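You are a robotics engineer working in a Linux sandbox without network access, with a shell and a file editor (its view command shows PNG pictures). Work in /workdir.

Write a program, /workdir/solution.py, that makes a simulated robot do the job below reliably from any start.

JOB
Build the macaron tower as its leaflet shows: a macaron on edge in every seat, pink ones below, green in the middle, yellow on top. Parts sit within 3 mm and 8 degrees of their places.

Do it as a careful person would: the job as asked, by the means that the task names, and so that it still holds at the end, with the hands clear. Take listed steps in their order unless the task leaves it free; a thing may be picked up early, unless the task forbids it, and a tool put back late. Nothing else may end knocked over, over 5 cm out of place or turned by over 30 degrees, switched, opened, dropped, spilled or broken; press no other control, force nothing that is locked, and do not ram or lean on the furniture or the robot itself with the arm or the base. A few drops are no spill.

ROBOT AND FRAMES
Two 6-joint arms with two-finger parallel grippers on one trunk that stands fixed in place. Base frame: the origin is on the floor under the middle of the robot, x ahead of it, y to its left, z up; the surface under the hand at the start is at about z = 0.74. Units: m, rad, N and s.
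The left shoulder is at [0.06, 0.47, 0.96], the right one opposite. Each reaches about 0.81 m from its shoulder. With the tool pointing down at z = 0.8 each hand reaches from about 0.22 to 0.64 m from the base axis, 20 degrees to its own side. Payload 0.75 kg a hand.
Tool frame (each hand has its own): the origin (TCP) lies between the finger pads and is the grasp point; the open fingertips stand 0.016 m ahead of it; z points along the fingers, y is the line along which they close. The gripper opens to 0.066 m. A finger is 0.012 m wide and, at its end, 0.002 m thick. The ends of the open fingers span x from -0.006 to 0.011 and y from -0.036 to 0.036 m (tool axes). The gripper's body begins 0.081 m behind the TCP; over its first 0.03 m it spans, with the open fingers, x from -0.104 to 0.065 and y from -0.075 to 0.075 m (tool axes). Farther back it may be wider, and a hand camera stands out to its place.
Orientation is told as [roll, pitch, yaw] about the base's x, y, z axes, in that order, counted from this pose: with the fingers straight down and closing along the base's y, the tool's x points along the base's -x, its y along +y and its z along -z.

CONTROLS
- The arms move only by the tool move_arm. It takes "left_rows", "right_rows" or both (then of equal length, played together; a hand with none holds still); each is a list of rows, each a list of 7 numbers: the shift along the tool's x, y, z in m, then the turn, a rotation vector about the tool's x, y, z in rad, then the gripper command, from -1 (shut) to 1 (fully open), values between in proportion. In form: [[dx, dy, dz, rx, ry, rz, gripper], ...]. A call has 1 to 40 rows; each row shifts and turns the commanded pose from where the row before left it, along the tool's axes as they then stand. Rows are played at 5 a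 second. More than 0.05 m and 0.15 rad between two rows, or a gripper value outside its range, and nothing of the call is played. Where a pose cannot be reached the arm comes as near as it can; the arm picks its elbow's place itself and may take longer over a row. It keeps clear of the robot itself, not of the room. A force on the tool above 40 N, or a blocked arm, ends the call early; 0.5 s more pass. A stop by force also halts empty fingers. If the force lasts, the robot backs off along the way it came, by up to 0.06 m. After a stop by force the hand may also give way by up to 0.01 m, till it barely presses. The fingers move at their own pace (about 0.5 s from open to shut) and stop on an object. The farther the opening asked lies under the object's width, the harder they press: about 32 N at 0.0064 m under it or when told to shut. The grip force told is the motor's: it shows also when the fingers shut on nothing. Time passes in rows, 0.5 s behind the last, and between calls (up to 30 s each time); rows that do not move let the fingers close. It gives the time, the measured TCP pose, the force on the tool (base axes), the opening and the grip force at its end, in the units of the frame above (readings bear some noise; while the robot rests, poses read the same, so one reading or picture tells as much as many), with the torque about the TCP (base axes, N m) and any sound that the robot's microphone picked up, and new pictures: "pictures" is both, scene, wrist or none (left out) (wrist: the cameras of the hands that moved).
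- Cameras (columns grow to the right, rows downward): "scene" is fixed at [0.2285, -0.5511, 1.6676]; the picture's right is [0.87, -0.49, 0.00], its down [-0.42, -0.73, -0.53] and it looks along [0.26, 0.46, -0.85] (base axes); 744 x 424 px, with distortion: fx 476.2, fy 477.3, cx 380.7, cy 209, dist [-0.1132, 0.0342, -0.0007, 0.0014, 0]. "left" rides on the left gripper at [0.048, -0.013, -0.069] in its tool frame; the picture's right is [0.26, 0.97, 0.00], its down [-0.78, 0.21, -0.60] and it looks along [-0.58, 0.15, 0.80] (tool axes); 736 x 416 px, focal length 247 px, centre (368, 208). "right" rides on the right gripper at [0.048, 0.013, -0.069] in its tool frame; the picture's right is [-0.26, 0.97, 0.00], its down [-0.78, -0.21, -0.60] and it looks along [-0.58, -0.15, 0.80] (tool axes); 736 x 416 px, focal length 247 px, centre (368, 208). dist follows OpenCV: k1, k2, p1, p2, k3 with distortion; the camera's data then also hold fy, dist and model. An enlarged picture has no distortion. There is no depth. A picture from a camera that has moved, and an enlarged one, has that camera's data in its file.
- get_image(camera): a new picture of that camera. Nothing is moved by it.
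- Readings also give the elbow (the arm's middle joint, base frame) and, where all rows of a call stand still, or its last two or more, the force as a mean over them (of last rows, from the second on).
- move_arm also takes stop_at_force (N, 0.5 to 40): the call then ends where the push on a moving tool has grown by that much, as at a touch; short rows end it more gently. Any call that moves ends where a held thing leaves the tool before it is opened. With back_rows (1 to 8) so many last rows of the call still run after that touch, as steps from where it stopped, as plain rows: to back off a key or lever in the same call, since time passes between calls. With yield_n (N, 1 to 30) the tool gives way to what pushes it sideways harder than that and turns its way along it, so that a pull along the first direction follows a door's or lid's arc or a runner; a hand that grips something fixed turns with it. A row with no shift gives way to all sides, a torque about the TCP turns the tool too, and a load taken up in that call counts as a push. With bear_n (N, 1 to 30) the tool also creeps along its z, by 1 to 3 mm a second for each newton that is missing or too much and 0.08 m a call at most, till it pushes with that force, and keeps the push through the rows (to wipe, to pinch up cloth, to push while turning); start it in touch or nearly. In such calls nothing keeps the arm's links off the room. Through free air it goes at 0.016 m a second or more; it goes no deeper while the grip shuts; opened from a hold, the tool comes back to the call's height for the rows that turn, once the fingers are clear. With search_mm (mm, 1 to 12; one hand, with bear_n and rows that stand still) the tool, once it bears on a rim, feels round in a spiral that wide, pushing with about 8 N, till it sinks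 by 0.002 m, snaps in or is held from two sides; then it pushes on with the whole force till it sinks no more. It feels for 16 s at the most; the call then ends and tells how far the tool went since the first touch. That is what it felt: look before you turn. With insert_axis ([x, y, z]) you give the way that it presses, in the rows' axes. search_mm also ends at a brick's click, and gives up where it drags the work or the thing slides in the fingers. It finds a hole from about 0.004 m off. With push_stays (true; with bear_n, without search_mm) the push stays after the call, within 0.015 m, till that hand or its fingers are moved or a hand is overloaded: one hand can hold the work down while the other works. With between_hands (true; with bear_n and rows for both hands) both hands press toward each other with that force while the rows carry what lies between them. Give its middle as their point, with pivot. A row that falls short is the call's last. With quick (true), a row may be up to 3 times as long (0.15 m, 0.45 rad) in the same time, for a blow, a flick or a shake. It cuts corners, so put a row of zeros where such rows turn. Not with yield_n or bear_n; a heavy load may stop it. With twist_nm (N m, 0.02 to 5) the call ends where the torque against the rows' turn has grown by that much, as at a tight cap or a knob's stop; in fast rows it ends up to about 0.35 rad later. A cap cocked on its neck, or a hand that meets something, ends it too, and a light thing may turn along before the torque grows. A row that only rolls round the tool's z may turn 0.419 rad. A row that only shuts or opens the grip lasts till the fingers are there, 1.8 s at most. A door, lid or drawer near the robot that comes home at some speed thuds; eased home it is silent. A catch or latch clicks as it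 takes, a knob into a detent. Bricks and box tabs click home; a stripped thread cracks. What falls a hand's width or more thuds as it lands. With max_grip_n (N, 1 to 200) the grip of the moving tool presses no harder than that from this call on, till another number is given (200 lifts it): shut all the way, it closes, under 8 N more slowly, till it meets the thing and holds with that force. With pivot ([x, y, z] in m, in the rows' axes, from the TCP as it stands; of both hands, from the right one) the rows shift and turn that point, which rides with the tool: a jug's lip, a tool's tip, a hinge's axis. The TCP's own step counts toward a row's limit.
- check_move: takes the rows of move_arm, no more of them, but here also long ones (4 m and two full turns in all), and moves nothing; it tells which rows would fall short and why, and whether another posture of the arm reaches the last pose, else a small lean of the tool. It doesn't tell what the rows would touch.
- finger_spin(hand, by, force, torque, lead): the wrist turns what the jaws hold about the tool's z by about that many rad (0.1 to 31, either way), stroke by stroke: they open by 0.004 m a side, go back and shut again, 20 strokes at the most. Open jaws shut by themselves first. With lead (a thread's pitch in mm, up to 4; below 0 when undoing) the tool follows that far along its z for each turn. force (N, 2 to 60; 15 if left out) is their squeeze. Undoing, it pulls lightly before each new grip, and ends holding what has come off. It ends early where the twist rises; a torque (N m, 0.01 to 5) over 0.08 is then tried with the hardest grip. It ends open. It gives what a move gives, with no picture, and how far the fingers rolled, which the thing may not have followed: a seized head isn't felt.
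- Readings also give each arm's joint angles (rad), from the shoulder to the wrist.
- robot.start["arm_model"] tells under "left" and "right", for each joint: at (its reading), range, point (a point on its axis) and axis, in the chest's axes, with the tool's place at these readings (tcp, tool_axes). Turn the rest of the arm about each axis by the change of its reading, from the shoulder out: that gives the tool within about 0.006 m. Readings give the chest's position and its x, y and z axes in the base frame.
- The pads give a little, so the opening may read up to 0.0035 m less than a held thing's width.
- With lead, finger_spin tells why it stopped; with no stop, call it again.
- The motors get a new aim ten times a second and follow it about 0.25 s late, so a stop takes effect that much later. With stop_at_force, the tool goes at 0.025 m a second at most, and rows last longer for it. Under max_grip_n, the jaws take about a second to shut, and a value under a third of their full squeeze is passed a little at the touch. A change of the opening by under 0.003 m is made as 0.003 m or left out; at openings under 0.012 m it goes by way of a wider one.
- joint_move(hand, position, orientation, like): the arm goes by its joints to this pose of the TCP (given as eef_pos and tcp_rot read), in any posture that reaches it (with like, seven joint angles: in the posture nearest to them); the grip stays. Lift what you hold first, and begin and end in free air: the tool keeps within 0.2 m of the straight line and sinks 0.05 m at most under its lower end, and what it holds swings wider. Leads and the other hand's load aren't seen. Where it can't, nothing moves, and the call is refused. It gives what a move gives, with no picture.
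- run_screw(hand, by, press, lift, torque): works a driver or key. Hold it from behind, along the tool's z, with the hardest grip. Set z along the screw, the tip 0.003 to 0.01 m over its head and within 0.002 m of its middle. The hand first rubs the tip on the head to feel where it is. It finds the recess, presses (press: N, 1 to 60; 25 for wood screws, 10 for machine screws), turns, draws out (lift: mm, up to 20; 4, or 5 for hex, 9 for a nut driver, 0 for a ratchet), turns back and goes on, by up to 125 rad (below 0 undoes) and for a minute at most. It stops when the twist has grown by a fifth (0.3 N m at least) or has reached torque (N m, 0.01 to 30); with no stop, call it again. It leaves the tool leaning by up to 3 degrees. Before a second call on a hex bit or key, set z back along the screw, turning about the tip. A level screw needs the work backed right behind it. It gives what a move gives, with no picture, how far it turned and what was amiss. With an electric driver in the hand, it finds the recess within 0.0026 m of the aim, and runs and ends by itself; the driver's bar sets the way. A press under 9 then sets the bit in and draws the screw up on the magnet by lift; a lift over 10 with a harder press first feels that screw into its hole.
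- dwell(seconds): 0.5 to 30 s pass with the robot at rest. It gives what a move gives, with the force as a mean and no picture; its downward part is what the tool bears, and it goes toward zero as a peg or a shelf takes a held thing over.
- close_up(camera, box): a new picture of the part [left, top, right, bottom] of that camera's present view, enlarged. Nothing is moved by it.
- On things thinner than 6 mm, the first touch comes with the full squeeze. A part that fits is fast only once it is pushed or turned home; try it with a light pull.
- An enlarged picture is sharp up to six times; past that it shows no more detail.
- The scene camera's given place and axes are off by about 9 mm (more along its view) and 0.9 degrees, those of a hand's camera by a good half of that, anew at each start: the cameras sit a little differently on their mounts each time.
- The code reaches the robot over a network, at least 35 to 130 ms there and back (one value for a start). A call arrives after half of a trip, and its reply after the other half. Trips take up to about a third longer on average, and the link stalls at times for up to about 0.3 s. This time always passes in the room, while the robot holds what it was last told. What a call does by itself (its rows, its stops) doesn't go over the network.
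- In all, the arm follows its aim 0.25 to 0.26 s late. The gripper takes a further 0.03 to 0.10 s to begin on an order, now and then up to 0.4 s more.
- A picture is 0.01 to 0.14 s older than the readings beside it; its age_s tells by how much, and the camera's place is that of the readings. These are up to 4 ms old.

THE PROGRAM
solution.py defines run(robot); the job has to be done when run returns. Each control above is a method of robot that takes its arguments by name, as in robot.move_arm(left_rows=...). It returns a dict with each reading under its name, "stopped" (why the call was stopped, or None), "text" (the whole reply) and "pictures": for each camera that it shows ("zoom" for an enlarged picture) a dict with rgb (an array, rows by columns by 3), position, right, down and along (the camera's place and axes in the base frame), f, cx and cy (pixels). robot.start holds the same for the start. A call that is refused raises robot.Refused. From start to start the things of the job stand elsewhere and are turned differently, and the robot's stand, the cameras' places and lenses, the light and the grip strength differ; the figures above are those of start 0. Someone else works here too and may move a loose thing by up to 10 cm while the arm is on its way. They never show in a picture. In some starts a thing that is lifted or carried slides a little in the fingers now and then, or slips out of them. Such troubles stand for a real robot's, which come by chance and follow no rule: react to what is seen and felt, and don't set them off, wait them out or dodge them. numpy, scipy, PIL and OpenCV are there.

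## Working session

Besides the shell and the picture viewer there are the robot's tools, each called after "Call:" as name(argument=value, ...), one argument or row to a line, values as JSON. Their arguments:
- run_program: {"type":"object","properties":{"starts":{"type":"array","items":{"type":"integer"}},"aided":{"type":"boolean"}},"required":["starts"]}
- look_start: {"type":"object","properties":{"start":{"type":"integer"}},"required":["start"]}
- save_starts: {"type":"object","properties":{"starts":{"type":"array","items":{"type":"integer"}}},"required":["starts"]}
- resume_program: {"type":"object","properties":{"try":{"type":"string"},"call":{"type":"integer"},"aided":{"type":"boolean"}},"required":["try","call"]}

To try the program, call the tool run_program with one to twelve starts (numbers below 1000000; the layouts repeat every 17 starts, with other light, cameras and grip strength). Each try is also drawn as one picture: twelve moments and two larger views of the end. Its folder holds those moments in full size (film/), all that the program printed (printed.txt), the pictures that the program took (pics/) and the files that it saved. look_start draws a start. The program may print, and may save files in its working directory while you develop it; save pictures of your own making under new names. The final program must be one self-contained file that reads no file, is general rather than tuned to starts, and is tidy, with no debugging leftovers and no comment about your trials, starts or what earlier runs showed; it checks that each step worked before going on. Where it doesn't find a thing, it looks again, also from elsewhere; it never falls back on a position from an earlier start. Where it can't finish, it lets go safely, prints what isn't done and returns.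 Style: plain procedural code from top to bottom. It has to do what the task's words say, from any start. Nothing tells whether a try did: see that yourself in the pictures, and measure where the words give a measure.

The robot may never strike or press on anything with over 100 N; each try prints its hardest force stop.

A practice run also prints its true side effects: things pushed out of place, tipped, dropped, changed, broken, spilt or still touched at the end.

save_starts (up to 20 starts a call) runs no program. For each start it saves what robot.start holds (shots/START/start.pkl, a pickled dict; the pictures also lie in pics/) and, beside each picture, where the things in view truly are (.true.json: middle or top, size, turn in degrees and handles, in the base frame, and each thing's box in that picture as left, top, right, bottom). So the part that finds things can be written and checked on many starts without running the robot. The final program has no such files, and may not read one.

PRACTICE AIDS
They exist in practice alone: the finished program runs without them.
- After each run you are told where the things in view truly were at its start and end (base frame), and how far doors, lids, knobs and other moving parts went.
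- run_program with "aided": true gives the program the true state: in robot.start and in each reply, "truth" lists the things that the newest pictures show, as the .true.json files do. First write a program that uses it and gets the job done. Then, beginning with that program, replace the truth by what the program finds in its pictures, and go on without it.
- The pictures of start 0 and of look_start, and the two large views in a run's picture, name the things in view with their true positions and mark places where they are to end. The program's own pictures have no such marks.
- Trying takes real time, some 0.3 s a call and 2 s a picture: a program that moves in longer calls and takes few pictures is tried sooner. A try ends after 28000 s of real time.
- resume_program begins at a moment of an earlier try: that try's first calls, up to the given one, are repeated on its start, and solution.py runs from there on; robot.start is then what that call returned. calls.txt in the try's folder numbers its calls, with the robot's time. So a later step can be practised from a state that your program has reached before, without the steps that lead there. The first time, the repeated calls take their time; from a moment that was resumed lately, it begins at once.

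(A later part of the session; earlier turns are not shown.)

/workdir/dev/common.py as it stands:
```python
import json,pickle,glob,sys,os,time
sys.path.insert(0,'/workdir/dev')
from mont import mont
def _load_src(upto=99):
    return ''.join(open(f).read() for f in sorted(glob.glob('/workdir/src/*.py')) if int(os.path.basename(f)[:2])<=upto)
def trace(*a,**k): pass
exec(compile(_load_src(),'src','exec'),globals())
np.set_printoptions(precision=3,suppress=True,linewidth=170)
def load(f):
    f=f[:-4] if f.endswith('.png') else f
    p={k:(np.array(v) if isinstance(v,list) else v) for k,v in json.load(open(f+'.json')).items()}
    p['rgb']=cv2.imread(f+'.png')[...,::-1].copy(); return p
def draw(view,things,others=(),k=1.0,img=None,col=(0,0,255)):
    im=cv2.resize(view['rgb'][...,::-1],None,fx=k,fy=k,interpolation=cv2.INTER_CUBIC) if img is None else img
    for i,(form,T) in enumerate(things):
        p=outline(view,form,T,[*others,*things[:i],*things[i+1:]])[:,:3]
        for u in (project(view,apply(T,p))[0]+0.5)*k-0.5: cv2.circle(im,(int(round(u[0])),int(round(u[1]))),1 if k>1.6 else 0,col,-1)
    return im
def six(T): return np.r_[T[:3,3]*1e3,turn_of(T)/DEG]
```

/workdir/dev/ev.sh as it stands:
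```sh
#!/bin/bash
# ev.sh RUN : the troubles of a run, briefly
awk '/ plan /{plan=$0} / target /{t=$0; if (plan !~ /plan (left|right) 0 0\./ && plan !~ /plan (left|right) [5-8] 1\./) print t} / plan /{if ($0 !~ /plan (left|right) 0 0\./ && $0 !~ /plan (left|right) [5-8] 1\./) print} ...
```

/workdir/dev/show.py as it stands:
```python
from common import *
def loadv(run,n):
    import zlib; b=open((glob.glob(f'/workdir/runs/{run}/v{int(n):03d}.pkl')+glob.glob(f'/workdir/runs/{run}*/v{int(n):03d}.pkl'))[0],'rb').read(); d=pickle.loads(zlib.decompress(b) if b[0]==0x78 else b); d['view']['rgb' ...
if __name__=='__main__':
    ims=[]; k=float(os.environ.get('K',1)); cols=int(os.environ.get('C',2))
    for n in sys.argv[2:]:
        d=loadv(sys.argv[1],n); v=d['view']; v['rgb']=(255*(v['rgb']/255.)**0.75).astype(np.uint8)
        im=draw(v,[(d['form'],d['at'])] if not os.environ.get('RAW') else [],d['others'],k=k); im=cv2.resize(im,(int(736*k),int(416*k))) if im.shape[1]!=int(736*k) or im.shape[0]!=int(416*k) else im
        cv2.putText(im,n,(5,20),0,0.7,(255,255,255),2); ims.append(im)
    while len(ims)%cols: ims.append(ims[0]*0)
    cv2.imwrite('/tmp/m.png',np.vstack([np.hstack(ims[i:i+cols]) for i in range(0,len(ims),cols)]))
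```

Call:
run_program(
  starts=[19,20,29,30,31,32,33,34,35,36,37,38],
  aided=true,
)

```text
start 19: the program ran to its end; ended at 417 s after 201 calls; force stops 0; side effects: none; picture: runs/038_start19/film.png
truly, at the start (base frame, m): tower base middle [0.364, -0.013, 0.78], turned -103.0 degrees; middle tier middle [0.694, 0.295, 0.774], turned 144.0 degrees; top tier middle [0.637, -0.168, 0.779], turned -116.0 degrees; macaron middle [0.383, 0.292, 0.768], turned -178.0 degrees; macaron middle [0.386, 0.188, 0.768], turned -179.0 degrees; macaron middle [0.43, 0.242, 0.768], turned -178.0 degrees; macaron middle [0.475, 0.295, 0.768], turned -178.0 degrees; macaron middle [0.476, 0.243, 0.768], turned -178.0 degrees; macaron middle [0.413, -0.266, 0.768], turned 168.0 degrees; macaron middle [0.469, -0.225, 0.768], turned 168.0 degrees; macaron middle [0.448, -0.327, 0.768], turned 168.0 degrees; macaron middle [0.493, -0.336, 0.768], turned 168.0 degrees; macaron middle [0.384, 0.24, 0.768], turned -178.0 degrees; macaron middle [0.432, 0.19, 0.768], turned -178.0 degrees; macaron middle [0.478, 0.191, 0.768], turned -178.0 degrees; macaron middle [0.424, -0.215, 0.768], turned 168.0 degrees
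truly, at the end (base frame, m): tower base middle [0.364, -0.013, 0.78], turned -103.0 degrees; middle tier middle [0.694, 0.295, 0.774], turned 144.0 degrees; top tier middle [0.637, -0.168, 0.779], turned -116.0 degrees; macaron middle [0.318, 0.049, 0.779], turned 111.0 degrees; macaron middle [0.368, 0.065, 0.778], turned 82.0 degrees; macaron middle [0.43, 0.242, 0.768], turned -177.0 degrees; macaron middle [0.475, 0.295, 0.768], turned -172.0 degrees; macaron middle [0.476, 0.243, 0.768], turned -1.0 degrees; macaron middle [0.447, -0.327, 0.768], turned -5.0 degrees; macaron middle [0.493, -0.336, 0.768], turned 163.0 degrees; macaron middle [0.384, 0.24, 0.768], turned 0.0 degrees; macaron middle [0.432, 0.19, 0.768], turned 1.0 degrees; macaron middle [0.478, 0.191, 0.768], turned 1.0 degrees; macaron middle [0.424, -0.215, 0.768], turned 166.0 degrees; macaron middle [0.458, -0.275, 0.768], turned -103.0 degrees; macaron middle [0.503, -0.285, 0.768], turned 98.0 degrees
Not done: the pink macarons, the middle tier, the green macarons, the top tier, the yellow macarons.
real 966 s, cpu 186 s

start 20: the program ran to its end; ended at 1418 s after 809 calls; force stops 0; side effects: none; picture: runs/038_start20/film.png
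truly, at the start (base frame, m): tower base middle [0.512, -0.006, 0.78], turned -116.0 degrees; middle tier middle [0.744, 0.269, 0.774], turned -1.0 degrees; top tier middle [0.647, -0.24, 0.779], turned -102.0 degrees; macaron middle [0.422, 0.313, 0.768], turned 175.0 degrees; macaron middle [0.413, 0.21, 0.768], turned 175.0 degrees; macaron middle [0.463, 0.257, 0.768], turned 175.0 degrees; macaron middle [0.514, 0.305, 0.768], turned 175.0 degrees; macaron middle [0.509, 0.253, 0.768], turned 175.0 degrees; macaron middle [0.435, -0.268, 0.768], turned 170.0 degrees; macaron middle [0.49, -0.225, 0.768], turned 170.0 degrees; macaron middle [0.472, -0.327, 0.768], turned 170.0 degrees; macaron middle [0.517, -0.335, 0.768], turned 170.0 degrees; macaron middle [0.418, 0.262, 0.768], turned 175.0 degrees; macaron middle [0.459, 0.206, 0.768], turned 175.0 degrees; macaron middle [0.504, 0.201, 0.768], turned 175.0 degrees; macaron middle [0.445, -0.217, 0.768], turned 170.0 degrees
truly, at the end (base frame, m): tower base middle [0.344, -0.011, 0.78], turned -114.0 degrees; middle tier middle [0.345, -0.012, 0.842], turned 5.0 degrees; top tier middle [0.344, -0.011, 0.903], turned -114.0 degrees; macaron middle [0.311, 0.058, 0.779], turned 131.0 degrees; macaron middle [0.363, 0.064, 0.779], turned 65.0 degrees; macaron middle [0.408, 0.034, 0.779], turned 36.0 degrees; macaron middle [0.421, -0.017, 0.779], turned -26.0 degrees; macaron middle [0.274, 0.02, 0.778], turned 94.0 degrees; macaron middle [0.352, -0.089, 0.778], turned -84.0 degrees; macaron middle [0.4, -0.066, 0.779], turned -64.0 degrees; macaron middle [0.3, -0.075, 0.778], turned -124.0 degrees; macaron middle [0.27, -0.032, 0.778], turned -171.0 degrees; macaron middle [0.367, 0.037,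 0.834], turned 65.0 degrees; macaron middle [0.314, 0.032, 0.834], turned 125.0 degrees; macaron middle [0.292, -0.017, 0.835], turned 141.0 degrees; macaron middle [0.322, -0.06, 0.835], turned -139.0 degrees
The tower is built.
real 2397 s, cpu 409 s

start 29: the program ran to its end; ended at 1793 s after 1093 calls; force stops 0; side effects: none; picture: runs/038_start29/film.png
truly, at the start (base frame, m): tower base middle [0.42, 0.065, 0.78], turned 20.0 degrees; middle tier middle [0.689, 0.325, 0.774], turned 126.0 degrees; top tier middle [0.618, -0.205, 0.779], turned -117.0 degrees; macaron middle [0.383, 0.378, 0.768], turned -180.0 degrees; macaron middle [0.383, 0.274, 0.768], turned -180.0 degrees; macaron middle [0.429, 0.326, 0.768], turned 180.0 degrees; macaron middle [0.475, 0.378, 0.768], turned -180.0 degrees; macaron middle [0.475, 0.326, 0.768], turned -180.0 degrees; macaron middle [0.404, -0.196, 0.768], turned 178.0 degrees; macaron middle [0.452, -0.146, 0.768], turned 178.0 degrees; macaron middle [0.447, -0.25, 0.768], turned 178.0 degrees; macaron middle [0.493, -0.252, 0.768], turned 178.0 degrees; macaron middle [0.383, 0.326, 0.768], turned -180.0 degrees; macaron middle [0.429, 0.274, 0.768], turned 180.0 degrees; macaron middle [0.475, 0.274, 0.768], turned -180.0 degrees; macaron middle [0.406, -0.144, 0.768], turned 178.0 degrees
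truly, at the end (base frame, m): tower base middle [0.333, 0.014, 0.78], turned 21.0 degrees; middle tier middle [0.332, 0.015, 0.842], turned 21.0 degrees; top tier middle [0.332, 0.015, 0.903], turned -98.0 degrees; macaron middle [0.281, 0.073, 0.779], turned 84.0 degrees; macaron middle [0.331, 0.092, 0.778], turned 168.0 degrees; macaron middle [0.381, 0.075, 0.778], turned 55.0 degrees; macaron middle [0.256, 0.026, 0.779], turned 154.0 degrees; macaron middle [0.409, 0.03, 0.778], turned 20.0 degrees; macaron middle [0.361, -0.058, 0.779], turned -161.0 degrees; macaron middle [0.267, -0.026, 0.778], turned -149.0 degrees; macaron middle [0.308, -0.059, 0.778], turned -12.0 degrees; macaron middle [0.401, -0.023, 0.778], turned 33.0 degrees; macaron middle [0.34, 0.068, 0.834], turned 90.0 degrees; macaron middle [0.29, 0.048, 0.835], turned 97.0 degrees; macaron middle [0.382, 0.034, 0.835], turned -27.0 degrees; macaron middle [0.283, -0.005, 0.835], turned -176.0 degrees
The tower is built.
real 2846 s, cpu 480 s

start 30: the program ran to its end; ended at 1554 s after 949 calls; force stops 0; side effects: none; picture: runs/038_start30/film.png
truly, at the start (base frame, m): tower base middle [0.569, 0.046, 0.78], turned 4.0 degrees; middle tier middle [0.695, 0.317, 0.774], turned -88.0 degrees; top tier middle [0.678, -0.155, 0.779], turned -93.0 degrees; macaron middle [0.446, 0.376, 0.768], turned 171.0 degrees; macaron middle [0.429, 0.273, 0.768], turned 171.0 degrees; macaron middle [0.483, 0.317, 0.768], turned 171.0 degrees; macaron middle [0.537, 0.361, 0.768], turned 171.0 degrees; macaron middle [0.528, 0.31, 0.768], turned 171.0 degrees; macaron middle [0.482, -0.215, 0.768], turned -179.0 degrees; macaron middle [0.527, -0.162, 0.768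], turned -179.0 degrees; macaron middle [0.53, -0.266, 0.768], turned -179.0 degrees; macaron middle [0.576, -0.265, 0.768], turned -179.0 degrees; macaron middle [0.438, 0.325, 0.768], turned 171.0 degrees; macaron middle [0.475, 0.266, 0.768], turned 171.0 degrees; macaron middle [0.52, 0.259, 0.768], turned 171.0 degrees; macaron middle [0.481, -0.163, 0.768], turned -179.0 degrees
truly, at the end (base frame, m): tower base middle [0.35, 0.007, 0.78], turned 10.0 degrees; middle tier middle [0.351, 0.007, 0.842], turned -110.0 degrees; top tier middle [0.35, 0.007, 0.903], turned 10.0 degrees; macaron middle [0.312, 0.074, 0.778], turned 120.0 degrees; macaron middle [0.364, 0.083, 0.779], turned -16.0 degrees; macaron middle [0.41, 0.056, 0.778], turned 40.0 degrees; macaron middle [0.428, 0.007, 0.779], turned 20.0 degrees; macaron middle [0.278, 0.033, 0.779], turned 62.0 degrees; macaron middle [0.364, -0.07, 0.778], turned -80.0 degrees; macaron middle [0.41, -0.043, 0.779], turned -64.0 degrees; macaron middle [0.311, -0.06, 0.778], turned -125.0 degrees; macaron middle [0.277, -0.02, 0.779], turned -173.0 degrees; macaron middle [0.369, 0.057, 0.834], turned 70.0 degrees; macaron middle [0.316, 0.048, 0.834], turned 125.0 degrees; macaron middle [0.403, 0.016, 0.835], turned -6.0 degrees; macaron middle [0.332, -0.043, 0.834], turned 146.0 degrees
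The tower is built.
real 2438 s, cpu 373 s

start 31: the program ran to its end; ended at 3004 s after 1486 calls; force stops 0; side effects: tower green3 on the floor; picture: runs/038_start31/film.png
truly, at the start (base frame, m): tower base middle [0.513, 0.128, 0.78], turned -105.0 degrees; middle tier middle [0.727, 0.387, 0.774], turned 101.0 degrees; top tier middle [0.613, -0.158, 0.779], turned 1.0 degrees; macaron middle [0.444, 0.44, 0.768], turned 172.0 degrees; macaron middle [0.43, 0.337, 0.768], turned 172.0 degrees; macaron middle [0.482, 0.382, 0.768], turned 172.0 degrees; macaron middle [0.535, 0.428, 0.768], turned 172.0 degrees; macaron middle [0.528, 0.376, 0.768], turned 172.0 degrees; macaron middle [0.413, -0.134, 0.768], turned -173.0 degrees; macaron middle [0.452, -0.076, 0.768], turned -173.0 degrees; macaron middle [0.465, -0.18, 0.768], turned -173.0 degrees; macaron middle [0.51, -0.174, 0.768], turned -173.0 degrees; macaron middle [0.437, 0.388, 0.768], turned 172.0 degrees; macaron middle [0.475, 0.331, 0.768], turned 172.0 degrees; macaron middle [0.521, 0.325, 0.768], turned 172.0 degrees; macaron middle [0.406, -0.082, 0.768], turned -173.0 degrees
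truly, at the end (base frame, m): tower base middle [0.341, 0.076, 0.78], turned -109.0 degrees; middle tier middle [0.341, 0.075, 0.842], turned 9.0 degrees; top tier middle [0.342, 0.075, 0.903], turned 9.0 degrees; macaron middle [0.302, 0.142, 0.779], turned 134.0 degrees; macaron middle [0.354, 0.152, 0.778], turned 81.0 degrees; macaron middle [0.4, 0.126, 0.778], turned 44.0 degrees; macaron middle [0.419, 0.077, 0.778], turned 1.0 degrees; macaron middle [0.268, 0.101, 0.778], turned 161.0 degrees; macaron middle [0.356, -0.001, 0.779], turned -61.0 degrees; macaron middle [0.402, 0.027, 0.779], turned -6.0 degrees; macaron middle [0.304, 0.008, 0.778], turned -123.0 degrees; macaron middle [0.269, 0.048, 0.779], turned 176.0 degrees; macaron middle [0.36, 0.125, 0.835], turned 113.0 degrees; macaron middle [0.307, 0.116, 0.834], turned 132.0 degrees; macaron middle [0.322, 0.025, 0.834], turned -111.0 degrees; macaron middle [0.375, 0.034, 0.835], turned -36.0 degrees
Not done: the yellow macarons.
real 4391 s, cpu 1233 s

start 32: the program ran to its end; ended at 1534 s after 882 calls; force stops 0; side effects: none; picture: runs/038_start32/film.png
truly, at the start (base frame, m): tower base middle [0.498, 0.001, 0.78], turned -79.0 degrees; middle tier middle [0.625, 0.284, 0.774], turned 35.0 degrees; top tier middle [0.637, -0.263, 0.779], turned 15.0 degrees; macaron middle [0.384, 0.335, 0.768], turned 158.0 degrees; macaron middle [0.346, 0.239, 0.768], turned 158.0 degrees; macaron middle [0.408, 0.27, 0.768], turned 158.0 degrees; macaron middle [0.47, 0.301, 0.768], turned 158.0 degrees; macaron middle [0.45, 0.253, 0.768], turned 158.0 degrees; macaron middle [0.424, -0.24, 0.768], turned 169.0 degrees; macaron middle [0.479, -0.198,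 0.768], turned 169.0 degrees; macaron middle [0.459, -0.3, 0.768], turned 169.0 degrees; macaron middle [0.504, -0.309, 0.768], turned 169.0 degrees; macaron middle [0.365, 0.287, 0.768], turned 158.0 degrees; macaron middle [0.388, 0.222, 0.768], turned 158.0 degrees; macaron middle [0.431, 0.204, 0.768], turned 158.0 degrees; macaron middle [0.434, -0.189, 0.768], turned 169.0 degrees
truly, at the end (base frame, m): tower base middle [0.351, 0.004, 0.78], turned -79.0 degrees; middle tier middle [0.351, 0.003, 0.842], turned 42.0 degrees; top tier middle [0.351, 0.004, 0.903], turned 41.0 degrees; macaron middle [0.323, 0.076, 0.778], turned 111.0 degrees; macaron middle [0.376, 0.077, 0.779], turned 36.0 degrees; macaron middle [0.417, 0.043, 0.779], turned 132.0 degrees; macaron middle [0.427, -0.008, 0.779], turned -55.0 degrees; macaron middle [0.283, 0.041, 0.779], turned -177.0 degrees; macaron middle [0.352, -0.074, 0.778], turned -89.0 degrees; macaron middle [0.401, -0.055, 0.778], turned -49.0 degrees; macaron middle [0.302, -0.057, 0.778], turned -129.0 degrees; macaron middle [0.274, -0.011, 0.778], turned -169.0 degrees; macaron middle [0.339, 0.056, 0.835], turned 138.0 degrees; macaron middle [0.391, 0.04, 0.835], turned 42.0 degrees; macaron middle [0.3, 0.02, 0.834], turned 162.0 degrees; macaron middle [0.362, -0.049, 0.834], turned -78.0 degrees
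The tower is built.
real 2485 s, cpu 393 s

start 33: the program ran to its end; ended at 1443 s after 847 calls; force stops 0; side effects: none; picture: runs/038_start33/film.png
truly, at the start (base frame, m): tower base middle [0.57, 0.062, 0.78], turned -16.0 degrees; middle tier middle [0.687, 0.359, 0.774], turned 126.0 degrees; top tier middle [0.624, -0.223, 0.779], turned -109.0 degrees; macaron middle [0.396, 0.384, 0.768], turned 160.0 degrees; macaron middle [0.361, 0.286, 0.768], turned 161.0 degrees; macaron middle [0.422, 0.319, 0.768], turned 161.0 degrees; macaron middle [0.482, 0.353, 0.768], turned 160.0 degrees; macaron middle [0.465, 0.304, 0.768], turned 160.0 degrees; macaron middle [0.409, -0.231, 0.768], turned -179.0 degrees; macaron middle [0.455, -0.178, 0.768], turned -179.0 degrees; macaron middle [0.456, -0.282, 0.768], turned -179.0 degrees; macaron middle [0.502, -0.282, 0.768], turned -179.0 degrees; macaron middle [0.378, 0.335, 0.768], turned 160.0 degrees; macaron middle [0.404, 0.27, 0.768], turned 161.0 degrees; macaron middle [0.448, 0.255, 0.768], turned 160.0 degrees; macaron middle [0.409, -0.179, 0.768], turned -179.0 degrees
truly, at the end (base frame, m): tower base middle [0.35, 0.009, 0.78], turned -5.0 degrees; middle tier middle [0.35, 0.009, 0.842], turned 115.0 degrees; top tier middle [0.351, 0.009, 0.903], turned -125.0 degrees; macaron middle [0.383, 0.079, 0.779], turned 30.0 degrees; macaron middle [0.33, 0.084, 0.778], turned 105.0 degrees; macaron middle [0.286, 0.054, 0.779], turned 131.0 degrees; macaron middle [0.272, 0.003, 0.778], turned -169.0 degrees; macaron middle [0.42, 0.041, 0.779], turned 41.0 degrees; macaron middle [0.343, -0.068, 0.779], turned -176.0 degrees; macaron middle [0.294, -0.045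, 0.778], turned -141.0 degrees; macaron middle [0.393, -0.055, 0.779], turned -77.0 degrees; macaron middle [0.425, -0.012, 0.779], turned -1.0 degrees; macaron middle [0.328, 0.058, 0.834], turned 115.0 degrees; macaron middle [0.382, 0.053, 0.835], turned 21.0 degrees; macaron middle [0.297, 0.014, 0.835], turned -127.0 degrees; macaron middle [0.319, -0.034, 0.834], turned -125.0 degrees
The tower is built.
real 2368 s, cpu 394 s

start 34: the program ran to its end; ended at 982 s after 551 calls; force stops 0; side effects: tower pink4 on the floor; picture: runs/038_start34/film.png
truly, at the start (base frame, m): tower base middle [0.624, -0.096, 0.78], turned 93.0 degrees; middle tier middle [0.73, 0.193, 0.774], turned -57.0 degrees; top tier middle [0.683, -0.309, 0.779], turned -111.0 degrees; macaron middle [0.441, 0.192, 0.768], turned -152.0 degrees; macaron middle [0.491, 0.1, 0.768], turned -152.0 degrees; macaron middle [0.506, 0.168, 0.768], turned -152.0 degrees; macaron middle [0.522, 0.236, 0.768], turned -151.0 degrees; macaron middle [0.547, 0.19, 0.768], turned -151.0 degrees; macaron middle [0.443, -0.386, 0.768], turned -143.0 degrees; macaron middle [0.449, -0.317, 0.768], turned -143.0 degrees; macaron middle [0.511, -0.4, 0.768], turned -143.0 degrees; macaron middle [0.548, -0.373, 0.768], turned -143.0 degrees; macaron middle [0.466, 0.146, 0.768], turned -152.0 degrees; macaron middle [0.531, 0.122, 0.768], turned -152.0 degrees; macaron middle [0.571, 0.144, 0.768], turned -152.0 degrees; macaron middle [0.412, -0.344, 0.768], turned -143.0 degrees
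truly, at the end (base frame, m): 
Not done: the pink macarons, the middle tier, the green macarons, the top tier, the yellow macarons.
real 1704 s, cpu 281 s

start 35: the program ran to its end; ended at 1432 s after 888 calls; force stops 0; side effects: none; picture: runs/038_start35/film.png
truly, at the start (base frame, m): tower base middle [0.379, -0.075, 0.78], turned 71.0 degrees; middle tier middle [0.718, 0.164, 0.774], turned -72.0 degrees; top tier middle [0.673, -0.334, 0.779], turned -107.0 degrees; macaron middle [0.46, 0.226, 0.768], turned -166.0 degrees; macaron middle [0.484, 0.125, 0.768], turned -167.0 degrees; macaron middle [0.517, 0.186, 0.768], turned -166.0 degrees; macaron middle [0.549, 0.247, 0.768], turned -166.0 degrees; macaron middle [0.562, 0.197, 0.768], turned -166.0 degrees; macaron middle [0.465, -0.367, 0.768], turned -176.0 degrees; macaron middle [0.507, -0.312, 0.768], turned -176.0 degrees; macaron middle [0.514, -0.416, 0.768], turned -176.0 degrees; macaron middle [0.56, -0.413, 0.768], turned -176.0 degrees; macaron middle [0.472, 0.175, 0.768], turned -166.0 degrees; macaron middle [0.529, 0.135, 0.768], turned -166.0 degrees; macaron middle [0.574, 0.146, 0.768], turned -166.0 degrees; macaron middle [0.461, -0.315, 0.768], turned -176.0 degrees
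truly, at the end (base frame, m): tower base middle [0.347, -0.018, 0.78], turned 67.0 degrees; middle tier middle [0.347, -0.019, 0.842], turned -53.0 degrees; top tier middle [0.347, -0.018, 0.903], turned -54.0 degrees; macaron middle [0.389, 0.047, 0.778], turned 57.0 degrees; macaron middle [0.338, 0.059, 0.778], turned 97.0 degrees; macaron middle [0.29, 0.034, 0.778], turned 137.0 degrees; macaron middle [0.27, -0.014, 0.778], turned 177.0 degrees; macaron middle [0.421, 0.005, 0.778], turned -45.0 degrees; macaron middle [0.329, -0.095, 0.779], turned -123.0 degrees; macaron middle [0.285, -0.065, 0.778], turned -143.0 degrees; macaron middle [0.382, -0.087, 0.778], turned -70.0 degrees; macaron middle [0.419, -0.049, 0.778], turned -30.0 degrees; macaron middle [0.316, 0.025, 0.835], turned -175.0 degrees; macaron middle [0.326, -0.068, 0.835], turned -161.0 degrees; macaron middle [0.379, -0.062, 0.834], turned -52.0 degrees; macaron middle [0.294, -0.025, 0.834], turned -112.0 degrees
The tower is built.
real 2315 s, cpu 354 s

start 36: the program ran to its end; ended at 1502 s after 906 calls; force stops 0; side effects: none; picture: runs/038_start36/film.png
truly, at the start (base frame, m): tower base middle [0.364, -0.013, 0.78], turned -103.0 degrees; middle tier middle [0.694, 0.295, 0.774], turned 144.0 degrees; top tier middle [0.637, -0.168, 0.779], turned -116.0 degrees; macaron middle [0.383, 0.292, 0.768], turned -178.0 degrees; macaron middle [0.386, 0.188, 0.768], turned -179.0 degrees; macaron middle [0.43, 0.242, 0.768], turned -178.0 degrees; macaron middle [0.475, 0.295, 0.768], turned -178.0 degrees; macaron middle [0.476, 0.243, 0.768], turned -178.0 degrees; macaron middle [0.413, -0.266, 0.768], turned 168.0 degrees; macaron middle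 [0.469, -0.225, 0.768], turned 168.0 degrees; macaron middle [0.448, -0.327, 0.768], turned 168.0 degrees; macaron middle [0.493, -0.336, 0.768], turned 168.0 degrees; macaron middle [0.384, 0.24, 0.768], turned -178.0 degrees; macaron middle [0.432, 0.19, 0.768], turned -178.0 degrees; macaron middle [0.478, 0.191, 0.768], turned -178.0 degrees; macaron middle [0.424, -0.215, 0.768], turned 168.0 degrees
truly, at the end (base frame, m): tower base middle [0.364, -0.013, 0.78], turned -103.0 degrees; middle tier middle [0.365, -0.013, 0.842], turned 137.0 degrees; top tier middle [0.364, -0.013, 0.903], turned -103.0 degrees; macaron middle [0.318, 0.049, 0.779], turned 113.0 degrees; macaron middle [0.368, 0.065, 0.778], turned 87.0 degrees; macaron middle [0.417, 0.044, 0.779], turned 60.0 degrees; macaron middle [0.441, -0.003, 0.778], turned -53.0 degrees; macaron middle [0.289, 0.004, 0.778], turned 167.0 degrees; macaron middle [0.388, -0.087, 0.779], turned 5.0 degrees; macaron middle [0.43, -0.055, 0.778], turned -33.0 degrees; macaron middle [0.334, -0.084, 0.778], turned -113.0 degrees; macaron middle [0.295, -0.048, 0.779], turned -71.0 degrees; macaron middle [0.377, 0.039, 0.835], turned 50.0 degrees; macaron middle [0.326, 0.023, 0.834], turned 137.0 degrees; macaron middle [0.313, -0.029, 0.835], turned -65.0 degrees; macaron middle [0.353, -0.066, 0.835], turned -87.0 degrees
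The tower is built.
real 2462 s, cpu 388 s

start 37: the program ran to its end; ended at 706 s after 350 calls; force stops 0; side effects: none; picture: runs/038_start37/film.png
truly, at the start (base frame, m): tower base middle [0.512, -0.006, 0.78], turned -116.0 degrees; middle tier middle [0.744, 0.269, 0.774], turned -1.0 degrees; top tier middle [0.647, -0.24, 0.779], turned -102.0 degrees; macaron middle [0.422, 0.313, 0.768], turned 175.0 degrees; macaron middle [0.413, 0.21, 0.768], turned 175.0 degrees; macaron middle [0.463, 0.257, 0.768], turned 175.0 degrees; macaron middle [0.514, 0.305, 0.768], turned 175.0 degrees; macaron middle [0.509, 0.253, 0.768], turned 175.0 degrees; macaron middle [0.435, -0.268, 0.768], turned 170.0 degrees; macaron middle [0.49, -0.225, 0.768], turned 170.0 degrees; macaron middle [0.472, -0.327, 0.768], turned 170.0 degrees; macaron middle [0.517, -0.335, 0.768], turned 170.0 degrees; macaron middle [0.418, 0.262, 0.768], turned 175.0 degrees; macaron middle [0.459, 0.206, 0.768], turned 175.0 degrees; macaron middle [0.504, 0.201, 0.768], turned 175.0 degrees; macaron middle [0.445, -0.217, 0.768], turned 170.0 degrees
truly, at the end (base frame, m): tower base middle [0.344, -0.01, 0.78], turned -114.0 degrees; middle tier middle [0.744, 0.269, 0.774], turned -1.0 degrees; top tier middle [0.647, -0.24, 0.779], turned -102.0 degrees; macaron middle [0.422, 0.313, 0.768], turned 168.0 degrees; macaron middle [0.191, 0.253, 0.761], turned 178.0 degrees; macaron middle [0.463, 0.257, 0.768], turned 170.0 degrees; macaron middle [0.514, 0.305, 0.768], turned 167.0 degrees; macaron middle [0.509, 0.253, 0.768], turned 169.0 degrees; macaron middle [0.435, -0.268, 0.768], turned 170.0 degrees; macaron middle [0.49, -0.225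, 0.768], turned 170.0 degrees; macaron middle [0.472, -0.327, 0.768], turned 170.0 degrees; macaron middle [0.517, -0.335, 0.768], turned 170.0 degrees; macaron middle [0.418, 0.262, 0.768], turned 171.0 degrees; macaron middle [0.459, 0.206, 0.768], turned -6.0 degrees; macaron middle [0.504, 0.201, 0.768], turned 163.0 degrees; macaron middle [0.445, -0.217, 0.768], turned 170.0 degrees
Not done: the pink macarons, the middle tier, the green macarons, the top tier, the yellow macarons.
real 1685 s, cpu 369 s

start 38: the program ran to its end; ended at 1442 s after 875 calls; force stops 0; side effects: none; picture: runs/038_start38/film.png
truly, at the start (base frame, m): tower base middle [0.535, 0.028, 0.78], turned 102.0 degrees; middle tier middle [0.739, 0.259, 0.774], turned 90.0 degrees; top tier middle [0.616, -0.228, 0.779], turned -131.0 degrees; macaron middle [0.384, 0.33, 0.768], turned 169.0 degrees; macaron middle [0.364, 0.228, 0.768], turned 169.0 degrees; macaron middle [0.419, 0.271, 0.768], turned 169.0 degrees; macaron middle [0.474, 0.313, 0.768], turned 169.0 degrees; macaron middle [0.464, 0.262, 0.768], turned 169.0 degrees; macaron middle [0.392, -0.273, 0.768], turned -170.0 degrees; macaron middle [0.428, -0.214, 0.768], turned -170.0 degrees; macaron middle [0.446, -0.316, 0.768], turned -170.0 degrees; macaron middle [0.491, -0.309, 0.768], turned -170.0 degrees; macaron middle [0.374, 0.279, 0.768], turned 169.0 degrees; macaron middle [0.41, 0.22, 0.768], turned 169.0 degrees; macaron middle [0.455, 0.211, 0.768], turned 169.0 degrees; macaron middle [0.383, -0.222, 0.768], turned -170.0 degrees
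truly, at the end (base frame, m): tower base middle [0.34, 0.004, 0.78], turned 108.0 degrees; middle tier middle [0.34, 0.003, 0.842], turned 108.0 degrees; top tier middle [0.34, 0.003, 0.903], turned -132.0 degrees; macaron middle [0.38, 0.07, 0.779], turned 69.0 degrees; macaron middle [0.328, 0.08, 0.779], turned 110.0 degrees; macaron middle [0.282, 0.055, 0.778], turned 138.0 degrees; macaron middle [0.262, 0.006, 0.779], turned 160.0 degrees; macaron middle [0.413, 0.028, 0.778], turned 23.0 degrees; macaron middle [0.324, -0.072, 0.778], turned -102.0 degrees; macaron middle [0.279, -0.045, 0.779], turned -107.0 degrees; macaron middle [0.377, -0.064, 0.778], turned -62.0 degrees; macaron middle [0.412, -0.025, 0.778], turned -22.0 degrees; macaron middle [0.324, 0.054, 0.834], turned 108.0 degrees; macaron middle [0.376, 0.043, 0.835], turned -4.0 degrees; macaron middle [0.288, 0.015, 0.835], turned -103.0 degrees; macaron middle [0.305, -0.036, 0.835], turned -155.0 degrees
The tower is built.
real 2267 s, cpu 330 s
```

```bash
cd /workdir; du -sh runs; for s in 19 20 29 30 31 32 33 34 35 36 37 38; do echo "$s drops $(grep -c DROP runs/038_start$s/log.txt) slips $(grep -c 'left the tool' runs/038_start$s/log.txt)"; done; for s in 19 31 34 37; do echo "=== $s"; dev/ev.sh 038_start$s | uniq | tail -45; done
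```

```text
5.0G	runs
19 drops 1 slips 0
20 drops 1 slips 0
29 drops 2 slips 2
30 drops 3 slips 0
31 drops 1 slips 0
32 drops 3 slips 0
33 drops 1 slips 0
34 drops 3 slips 0
35 drops 1 slips 0
36 drops 3 slips 0
37 drops 1 slips 0
38 drops 2 slips 0
=== 19
 116  212s DROP [ 0.425 -0.276  0.828] 
 118  216s TAKE FAILED True 
         ?? [0.418, -0.3, 0.772] 106.0 tilt 124
 149  287s STRAY? [ 0.449 -0.353  0.791] [-0.368 -0.878  0.306] [0.005 0.03 ] 0.4574 0.315 v069
 151  287s STRAY? [ 0.449 -0.354  0.793] [-0.197 -0.518  0.832] [0.004 0.036] 0.4948 0 v071
 192  399s STRAY? [0.457 0.327 0.781] [ 0.013 -0.827  0.561] [0.004 0.02 ] 0.4896 0.2956 v119
=== 31
 502  854s plan right 0 1.029 
 520  887s target middle tier 1 0.6999 [0.374 0.03  0.834] False 
 557  941s DROP [0.52  0.323 0.859] 
 559  945s TAKE FAILED True 
         ?? [1.067, -0.906, 0.021] 111.0 tilt 90
 629 1101s STRAY? [ 0.559 -0.354  0.762] [-0.997  0.033 -0.063] [0.03  0.001] 0.5558 0 v259
 700 1266s STRAY? [ 0.558 -0.356  0.761] [-0.998  0.032 -0.058] [ 0.03 -0.  ] 0.5681 0 v335
 703 1272s plan left 0 inf 
 770 1441s STRAY? [ 0.559 -0.356  0.757] [-0.998  0.033 -0.06 ] [ 0.03  -0.004] 0.5811 0 v409
 773 1446s plan left 0 inf 
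 840 1615s STRAY? [ 0.559 -0.355  0.761] [-0.997  0.035 -0.061] [0.03 0.  ] 0.5636 0 v484
 843 1621s plan left 0 inf 
 910 1785s STRAY? [ 0.559 -0.354  0.76 ] [-0.998  0.034 -0.06 ] [ 0.03  -0.001] 0.5768 0 v559
 978 1927s STRAY? [ 0.559 -0.354  0.759] [-0.998  0.032 -0.062] [ 0.03  -0.002] 0.5641 0 v632
 981 1932s plan left 0 inf 
1051 2104s STRAY? [ 0.558 -0.355  0.761] [-0.998  0.034 -0.058] [0.03 0.  ] 0.5693 0 v710
1123 2272s STRAY? [ 0.559 -0.355  0.758] [-0.997  0.034 -0.062] [ 0.03  -0.003] 0.5727 0 v787
1126 2277s plan left 0 inf 
1195 2453s STRAY? [ 0.559 -0.354  0.764] [-0.998  0.036 -0.057] [0.03  0.003] 0.5482 0 v864
1226 2521s STRAY? [0.25  0.135 0.78 ] [ 0.889 -0.328  0.318] [-0.001  0.019] 0.6512 0 v896
1235 2538s STRAY? [0.484 0.43  0.78 ] [ 0.15   0.988 -0.045] [0.004 0.019] 0.7753 0.3777 v902
1285 2612s plan right 0 1.113 
1299 2640s target middle tier 5 0.7333 [0.286 0.067 0.834] False 
1406 2834s TAKE FAILED False 
1412 2853s TAKE FAILED False 
=== 34
 260  467s DROP [ 0.453 -0.301  0.838] 
 262  471s TAKE FAILED True 
 269  476s STRAY? [ 0.463 -0.329  0.768] [ 0.281 -0.346  0.895] [-0.     0.011] 0.7566 0.6142 v087
 272  483s plan right 3 2.112 
 288  518s target base 7 0.7718 [ 0.407 -0.07   0.779] False 
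 325  575s DROP [0.515 0.247 0.854] 
 327  579s TAKE FAILED True 
 334  585s STRAY? [0.545 0.199 0.771] [-0.419  0.206  0.884] [-0.001  0.015] 0.8217 0.6998 v108
 337  593s plan left 9 4.226 
 365  651s target rack 7 2.768 [0.548 0.19  0.767] False 
 382  680s BADLY SEATED rack 7 
 389  688s STRAY? [0.546 0.192 0.767] [-0.488  0.873  0.017] [0.    0.006] 0.7963 0.254 v129
 406  717s DROP [0.537 0.195 0.825] 
 408  721s TAKE FAILED True 
 451  801s STRAY? [ 0.523 -0.364  0.801] [-0.547  0.829 -0.116] [0.   0.04] 0.5534 0.3517 v176
 454  811s plan right 0 1.598 
 479  846s target base 4 0.5137 [ 0.267 -0.069  0.779] False 
 499  877s TAKE FAILED False 
=== 37
  72  144s DROP [0.422 0.202 0.839] 
  74  148s TAKE FAILED True 
         ?? [0.19, 0.253, 0.761] 178.0 tilt 90
  92  181s STRAY? [0.189 0.246 0.758] [0.019 1.    0.016] [ 0.03  -0.002] 0.5604 0.198 v033
  93  186s !!! None ["left hand out of reach, approached as far as the arm can: row 10 (row 10: the arm would meet the robot's bod
         ?? [0.19, 0.253, 0.761] 178.0 tilt 90
 117  233s STRAY? [0.19  0.246 0.758] [0.019 1.    0.015] [ 0.03  -0.003] 0.5553 0.1826 v054
 118  238s !!! None ["left hand out of reach, approached as far as the arm can: row 10 (row 10: the arm would meet the robot's bod
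         ?? [0.19, 0.253, 0.761] 178.0 tilt 90
 141  283s STRAY? [0.189 0.246 0.758] [0.014 1.    0.017] [ 0.03  -0.003] 0.5628 0.209 v074
 142  288s !!! None ["left hand out of reach, approached as far as the arm can: row 10 (row 10: the arm would meet the robot's bod
         ?? [0.19, 0.253, 0.761] 178.0 tilt 90
 165  332s STRAY? [0.19  0.246 0.759] [0.01  1.    0.015] [ 0.03  -0.002] 0.5624 0.1789 v094
 166  338s !!! None ["left hand out of reach, approached as far as the arm can: row 10 (row 10: the arm would meet the robot's bod
         ?? [0.191, 0.253, 0.761] 178.0 tilt 90
 189  381s STRAY? [0.19  0.246 0.758] [0.001 1.    0.016] [ 0.03  -0.003] 0.5771 0.1835 v114
 190  386s !!! None ["left hand out of reach, approached as far as the arm can: row 10 (row 10: the arm would meet the robot's bod
         ?? [0.191, 0.253, 0.761] 178.0 tilt 90
 214  432s STRAY? [0.19  0.246 0.76 ] [0.006 1.    0.014] [ 0.03  -0.001] 0.5738 0.2032 v135
 215  437s !!! None ["left hand out of reach, approached as far as the arm can: row 10 (row 10: the arm would meet the robot's bod
         ?? [0.191, 0.253, 0.761] 178.0 tilt 90
 239  483s STRAY? [0.19  0.247 0.76 ] [0.001 1.    0.015] [ 0.03  -0.001] 0.5793 0.172 v156
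 240  488s !!! None ["left hand out of reach, approached as far as the arm can: row 10 (row 10: the arm would meet the robot's bod
         ?? [0.191, 0.253, 0.761] 178.0 tilt 90
 265  537s STRAY? [0.19  0.246 0.759] [0.003 1.    0.016] [ 0.03  -0.002] 0.5723 0.2187 v178
 266  542s !!! None ["left hand out of reach, approached as far as the arm can: row 10 (row 10: the arm would meet the robot's bod
         ?? [0.191, 0.253, 0.761] 178.0 tilt 90
 291  590s STRAY? [0.19  0.246 0.759] [0.006 1.    0.017] [ 0.03  -0.002] 0.5608 0.183 v200
 292  595s !!! None ["left hand out of reach, approached as far as the arm can: row 10 (row 10: the arm would meet the robot's bod
         ?? [0.191, 0.253, 0.761] 178.0 tilt 90
 315  638s STRAY? [0.19  0.245 0.759] [0.002 1.    0.013] [ 0.03  -0.002] 0.565 0.1697 v220
 316  643s !!! None ["left hand out of reach, approached as far as the arm can: row 10 (row 10: the arm would meet the robot's bod
         ?? [0.191, 0.253, 0.761] 178.0 tilt 90
 341  693s STRAY? [0.19  0.245 0.758] [0.002 1.    0.014] [ 0.03  -0.002] 0.5794 0.194 v242
 342  698s !!! None ["left hand out of reach, approached as far as the arm can: row 10 (row 10: the arm would meet the robot's bod
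         ?? [0.191, 0.253, 0.761] 178.0 tilt 90
```

```bash
cd /workdir; for s in 20 29 30 32 33 35 36 38; do rm -f runs/038_start$s/v*.pkl; done; rm -f runs/038_start31/v[4-7]*.pkl; du -sh runs; awk '$1>=110 && $1<=152' runs/038_start19/log.txt | cut -c1-170
```

```text
3.7G	runs
 111  204s end [-0.8 0.0 -1.2 | -0.2 -0.1 0.1] 
 112  206s grip 0.0228 
 116  212s DROP [ 0.425 -0.276  0.828] 
 118  216s TAKE FAILED True 
 118  216s ===== pink 7 6 1 
 118  216s LOST [ 0.426 -0.278  0.831] 
 124  221s look base [19.9 7.3 -4.9 | 0.5 -2.1 -3.3] 0.6813 v036
 124  221s look top tier [-22.8 6.8 2.7 | -0.5 0.4 -3.0] 0.7539 v037
 124  221s look rack [3.9 -1.7 -2.6 | 0.5 -0.1 -0.5] 0.7252 v038
 124  221s patches v039
 125  221s STRAY? [ 0.422 -0.294  0.752] [0. 0. 1.] [-0.003  0.001] 0 0.3927 v040
 126  221s STRAY? [ 0.465 -0.247  0.752] [0. 0. 1.] [-0.011  0.001] 0 0 v041
 127  221s STRAY? [ 0.463 -0.349  0.794] [-0.261 -0.961  0.094] [-0.003  0.032] 0.3609 0.2707 v042
 128  221s STRAY? [ 0.41  -0.275  0.778] [ 0.094 -0.221  0.971] [0.003 0.024] 0.1746 0.1047 v043
 130  238s look base [9.2 2.6 -6.4 | 0.3 -2.1 -0.0] 0.688 v044
 130  238s look top tier [-0.3 -1.4 2.8 | -0.2 0.3 -0.2] 0.7608 v045
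 130  238s look rack [1.7 2.0 -2.1 | 0.1 -0.2 -0.1] 0.7448 v046
 130  238s patches v047
 131  238s STRAY? [ 0.422 -0.29   0.752] [0. 0. 1.] [-0.002  0.001] 0 0.3436 v048
 132  238s STRAY? [ 0.409 -0.274  0.773] [-0.078 -0.276  0.958] [0.001 0.018] 0.2178 0.08824 v049
 133  238s STRAY? [ 0.465 -0.351  0.752] [0. 0. 1.] [-0.008  0.001] 0 0.2623 v050
 134  238s STRAY? [ 0.461 -0.243  0.752] [0. 0. 1.] [-0.011  0.001] 0 0 v051
 136  256s look rack [10.4 -8.0 7.5 | 0.1 -2.4 -0.3] 0.6638 v052
 136  256s patches v053
 137  256s STRAY? [ 0.404 -0.3    0.8  ] [-0.38   0.164  0.91 ] [0.002 0.044] 0.2526 0.1419 v054
 138  256s STRAY? [ 0.395 -0.282  0.773] [-0.328 -0.16   0.931] [0.001 0.017] 0.1518 0.1231 v055
 139  256s STRAY? [ 0.391 -0.284  0.78 ] [-0.626 -0.201  0.754] [0.003 0.021] 0.2366 0.1543 v056
 141  270s look top tier [-7.1 2.4 12.0 | -0.1 -0.7 -0.9] 0.7669 v057
 141  270s look rack [-10.1 9.7 -7.5 | 1.1 -1.3 -0.1] 0.6934 v058
 141  270s look base [-11.4 -5.0 -5.9 | -0.5 -0.3 -0.2] 0.6601 v059
 141  270s patches v060
 142  270s STRAY? [ 0.453 -0.207  0.752] [0. 0. 1.] [-0.011  0.001] 0 0 v061
 143  270s STRAY? [ 0.456 -0.261  0.752] [0. 0. 1.] [-0.011  0.001] 0 0.2604 v062
 145  281s look rack [20.5 10.9 -1.9 | -1.0 -1.3 0.1] 0.8198 v063
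 145  281s look top tier [15.7 7.9 1.3 | 0.3 -0.5 -0.2] 0.7224 v064
 145  281s patches v065
 146  281s STRAY? [ 0.573 -0.478  0.761] [-0.969  0.065 -0.237] [ 0.03  -0.001] 0.09404 0.04304 v066
 148  287s look rack [15.8 -17.0 -3.1 | -1.8 -1.5 0.2] 0.703 v067
 148  287s patches v068
 149  287s STRAY? [ 0.449 -0.353  0.791] [-0.368 -0.878  0.306] [0.005 0.03 ] 0.4574 0.315 v069
 150  287s STRAY? [ 0.455 -0.317  0.812] [-0.295 -0.629  0.719] [0.005 0.053] 0.1383 0.3317 v070
 151  287s STRAY? [ 0.449 -0.354  0.793] [-0.197 -0.518  0.832] [0.004 0.036] 0.4948 0 v071
 152  287s STRAY? [ 0.497 -0.304  0.752] [0. 0. 1.] [-0.011  0.001] 0 0.3367 v072
```

```bash
cd /workdir/dev; python3 show.py 038_start19 38 39 40 43 48 54
```

```text
(no output)
```

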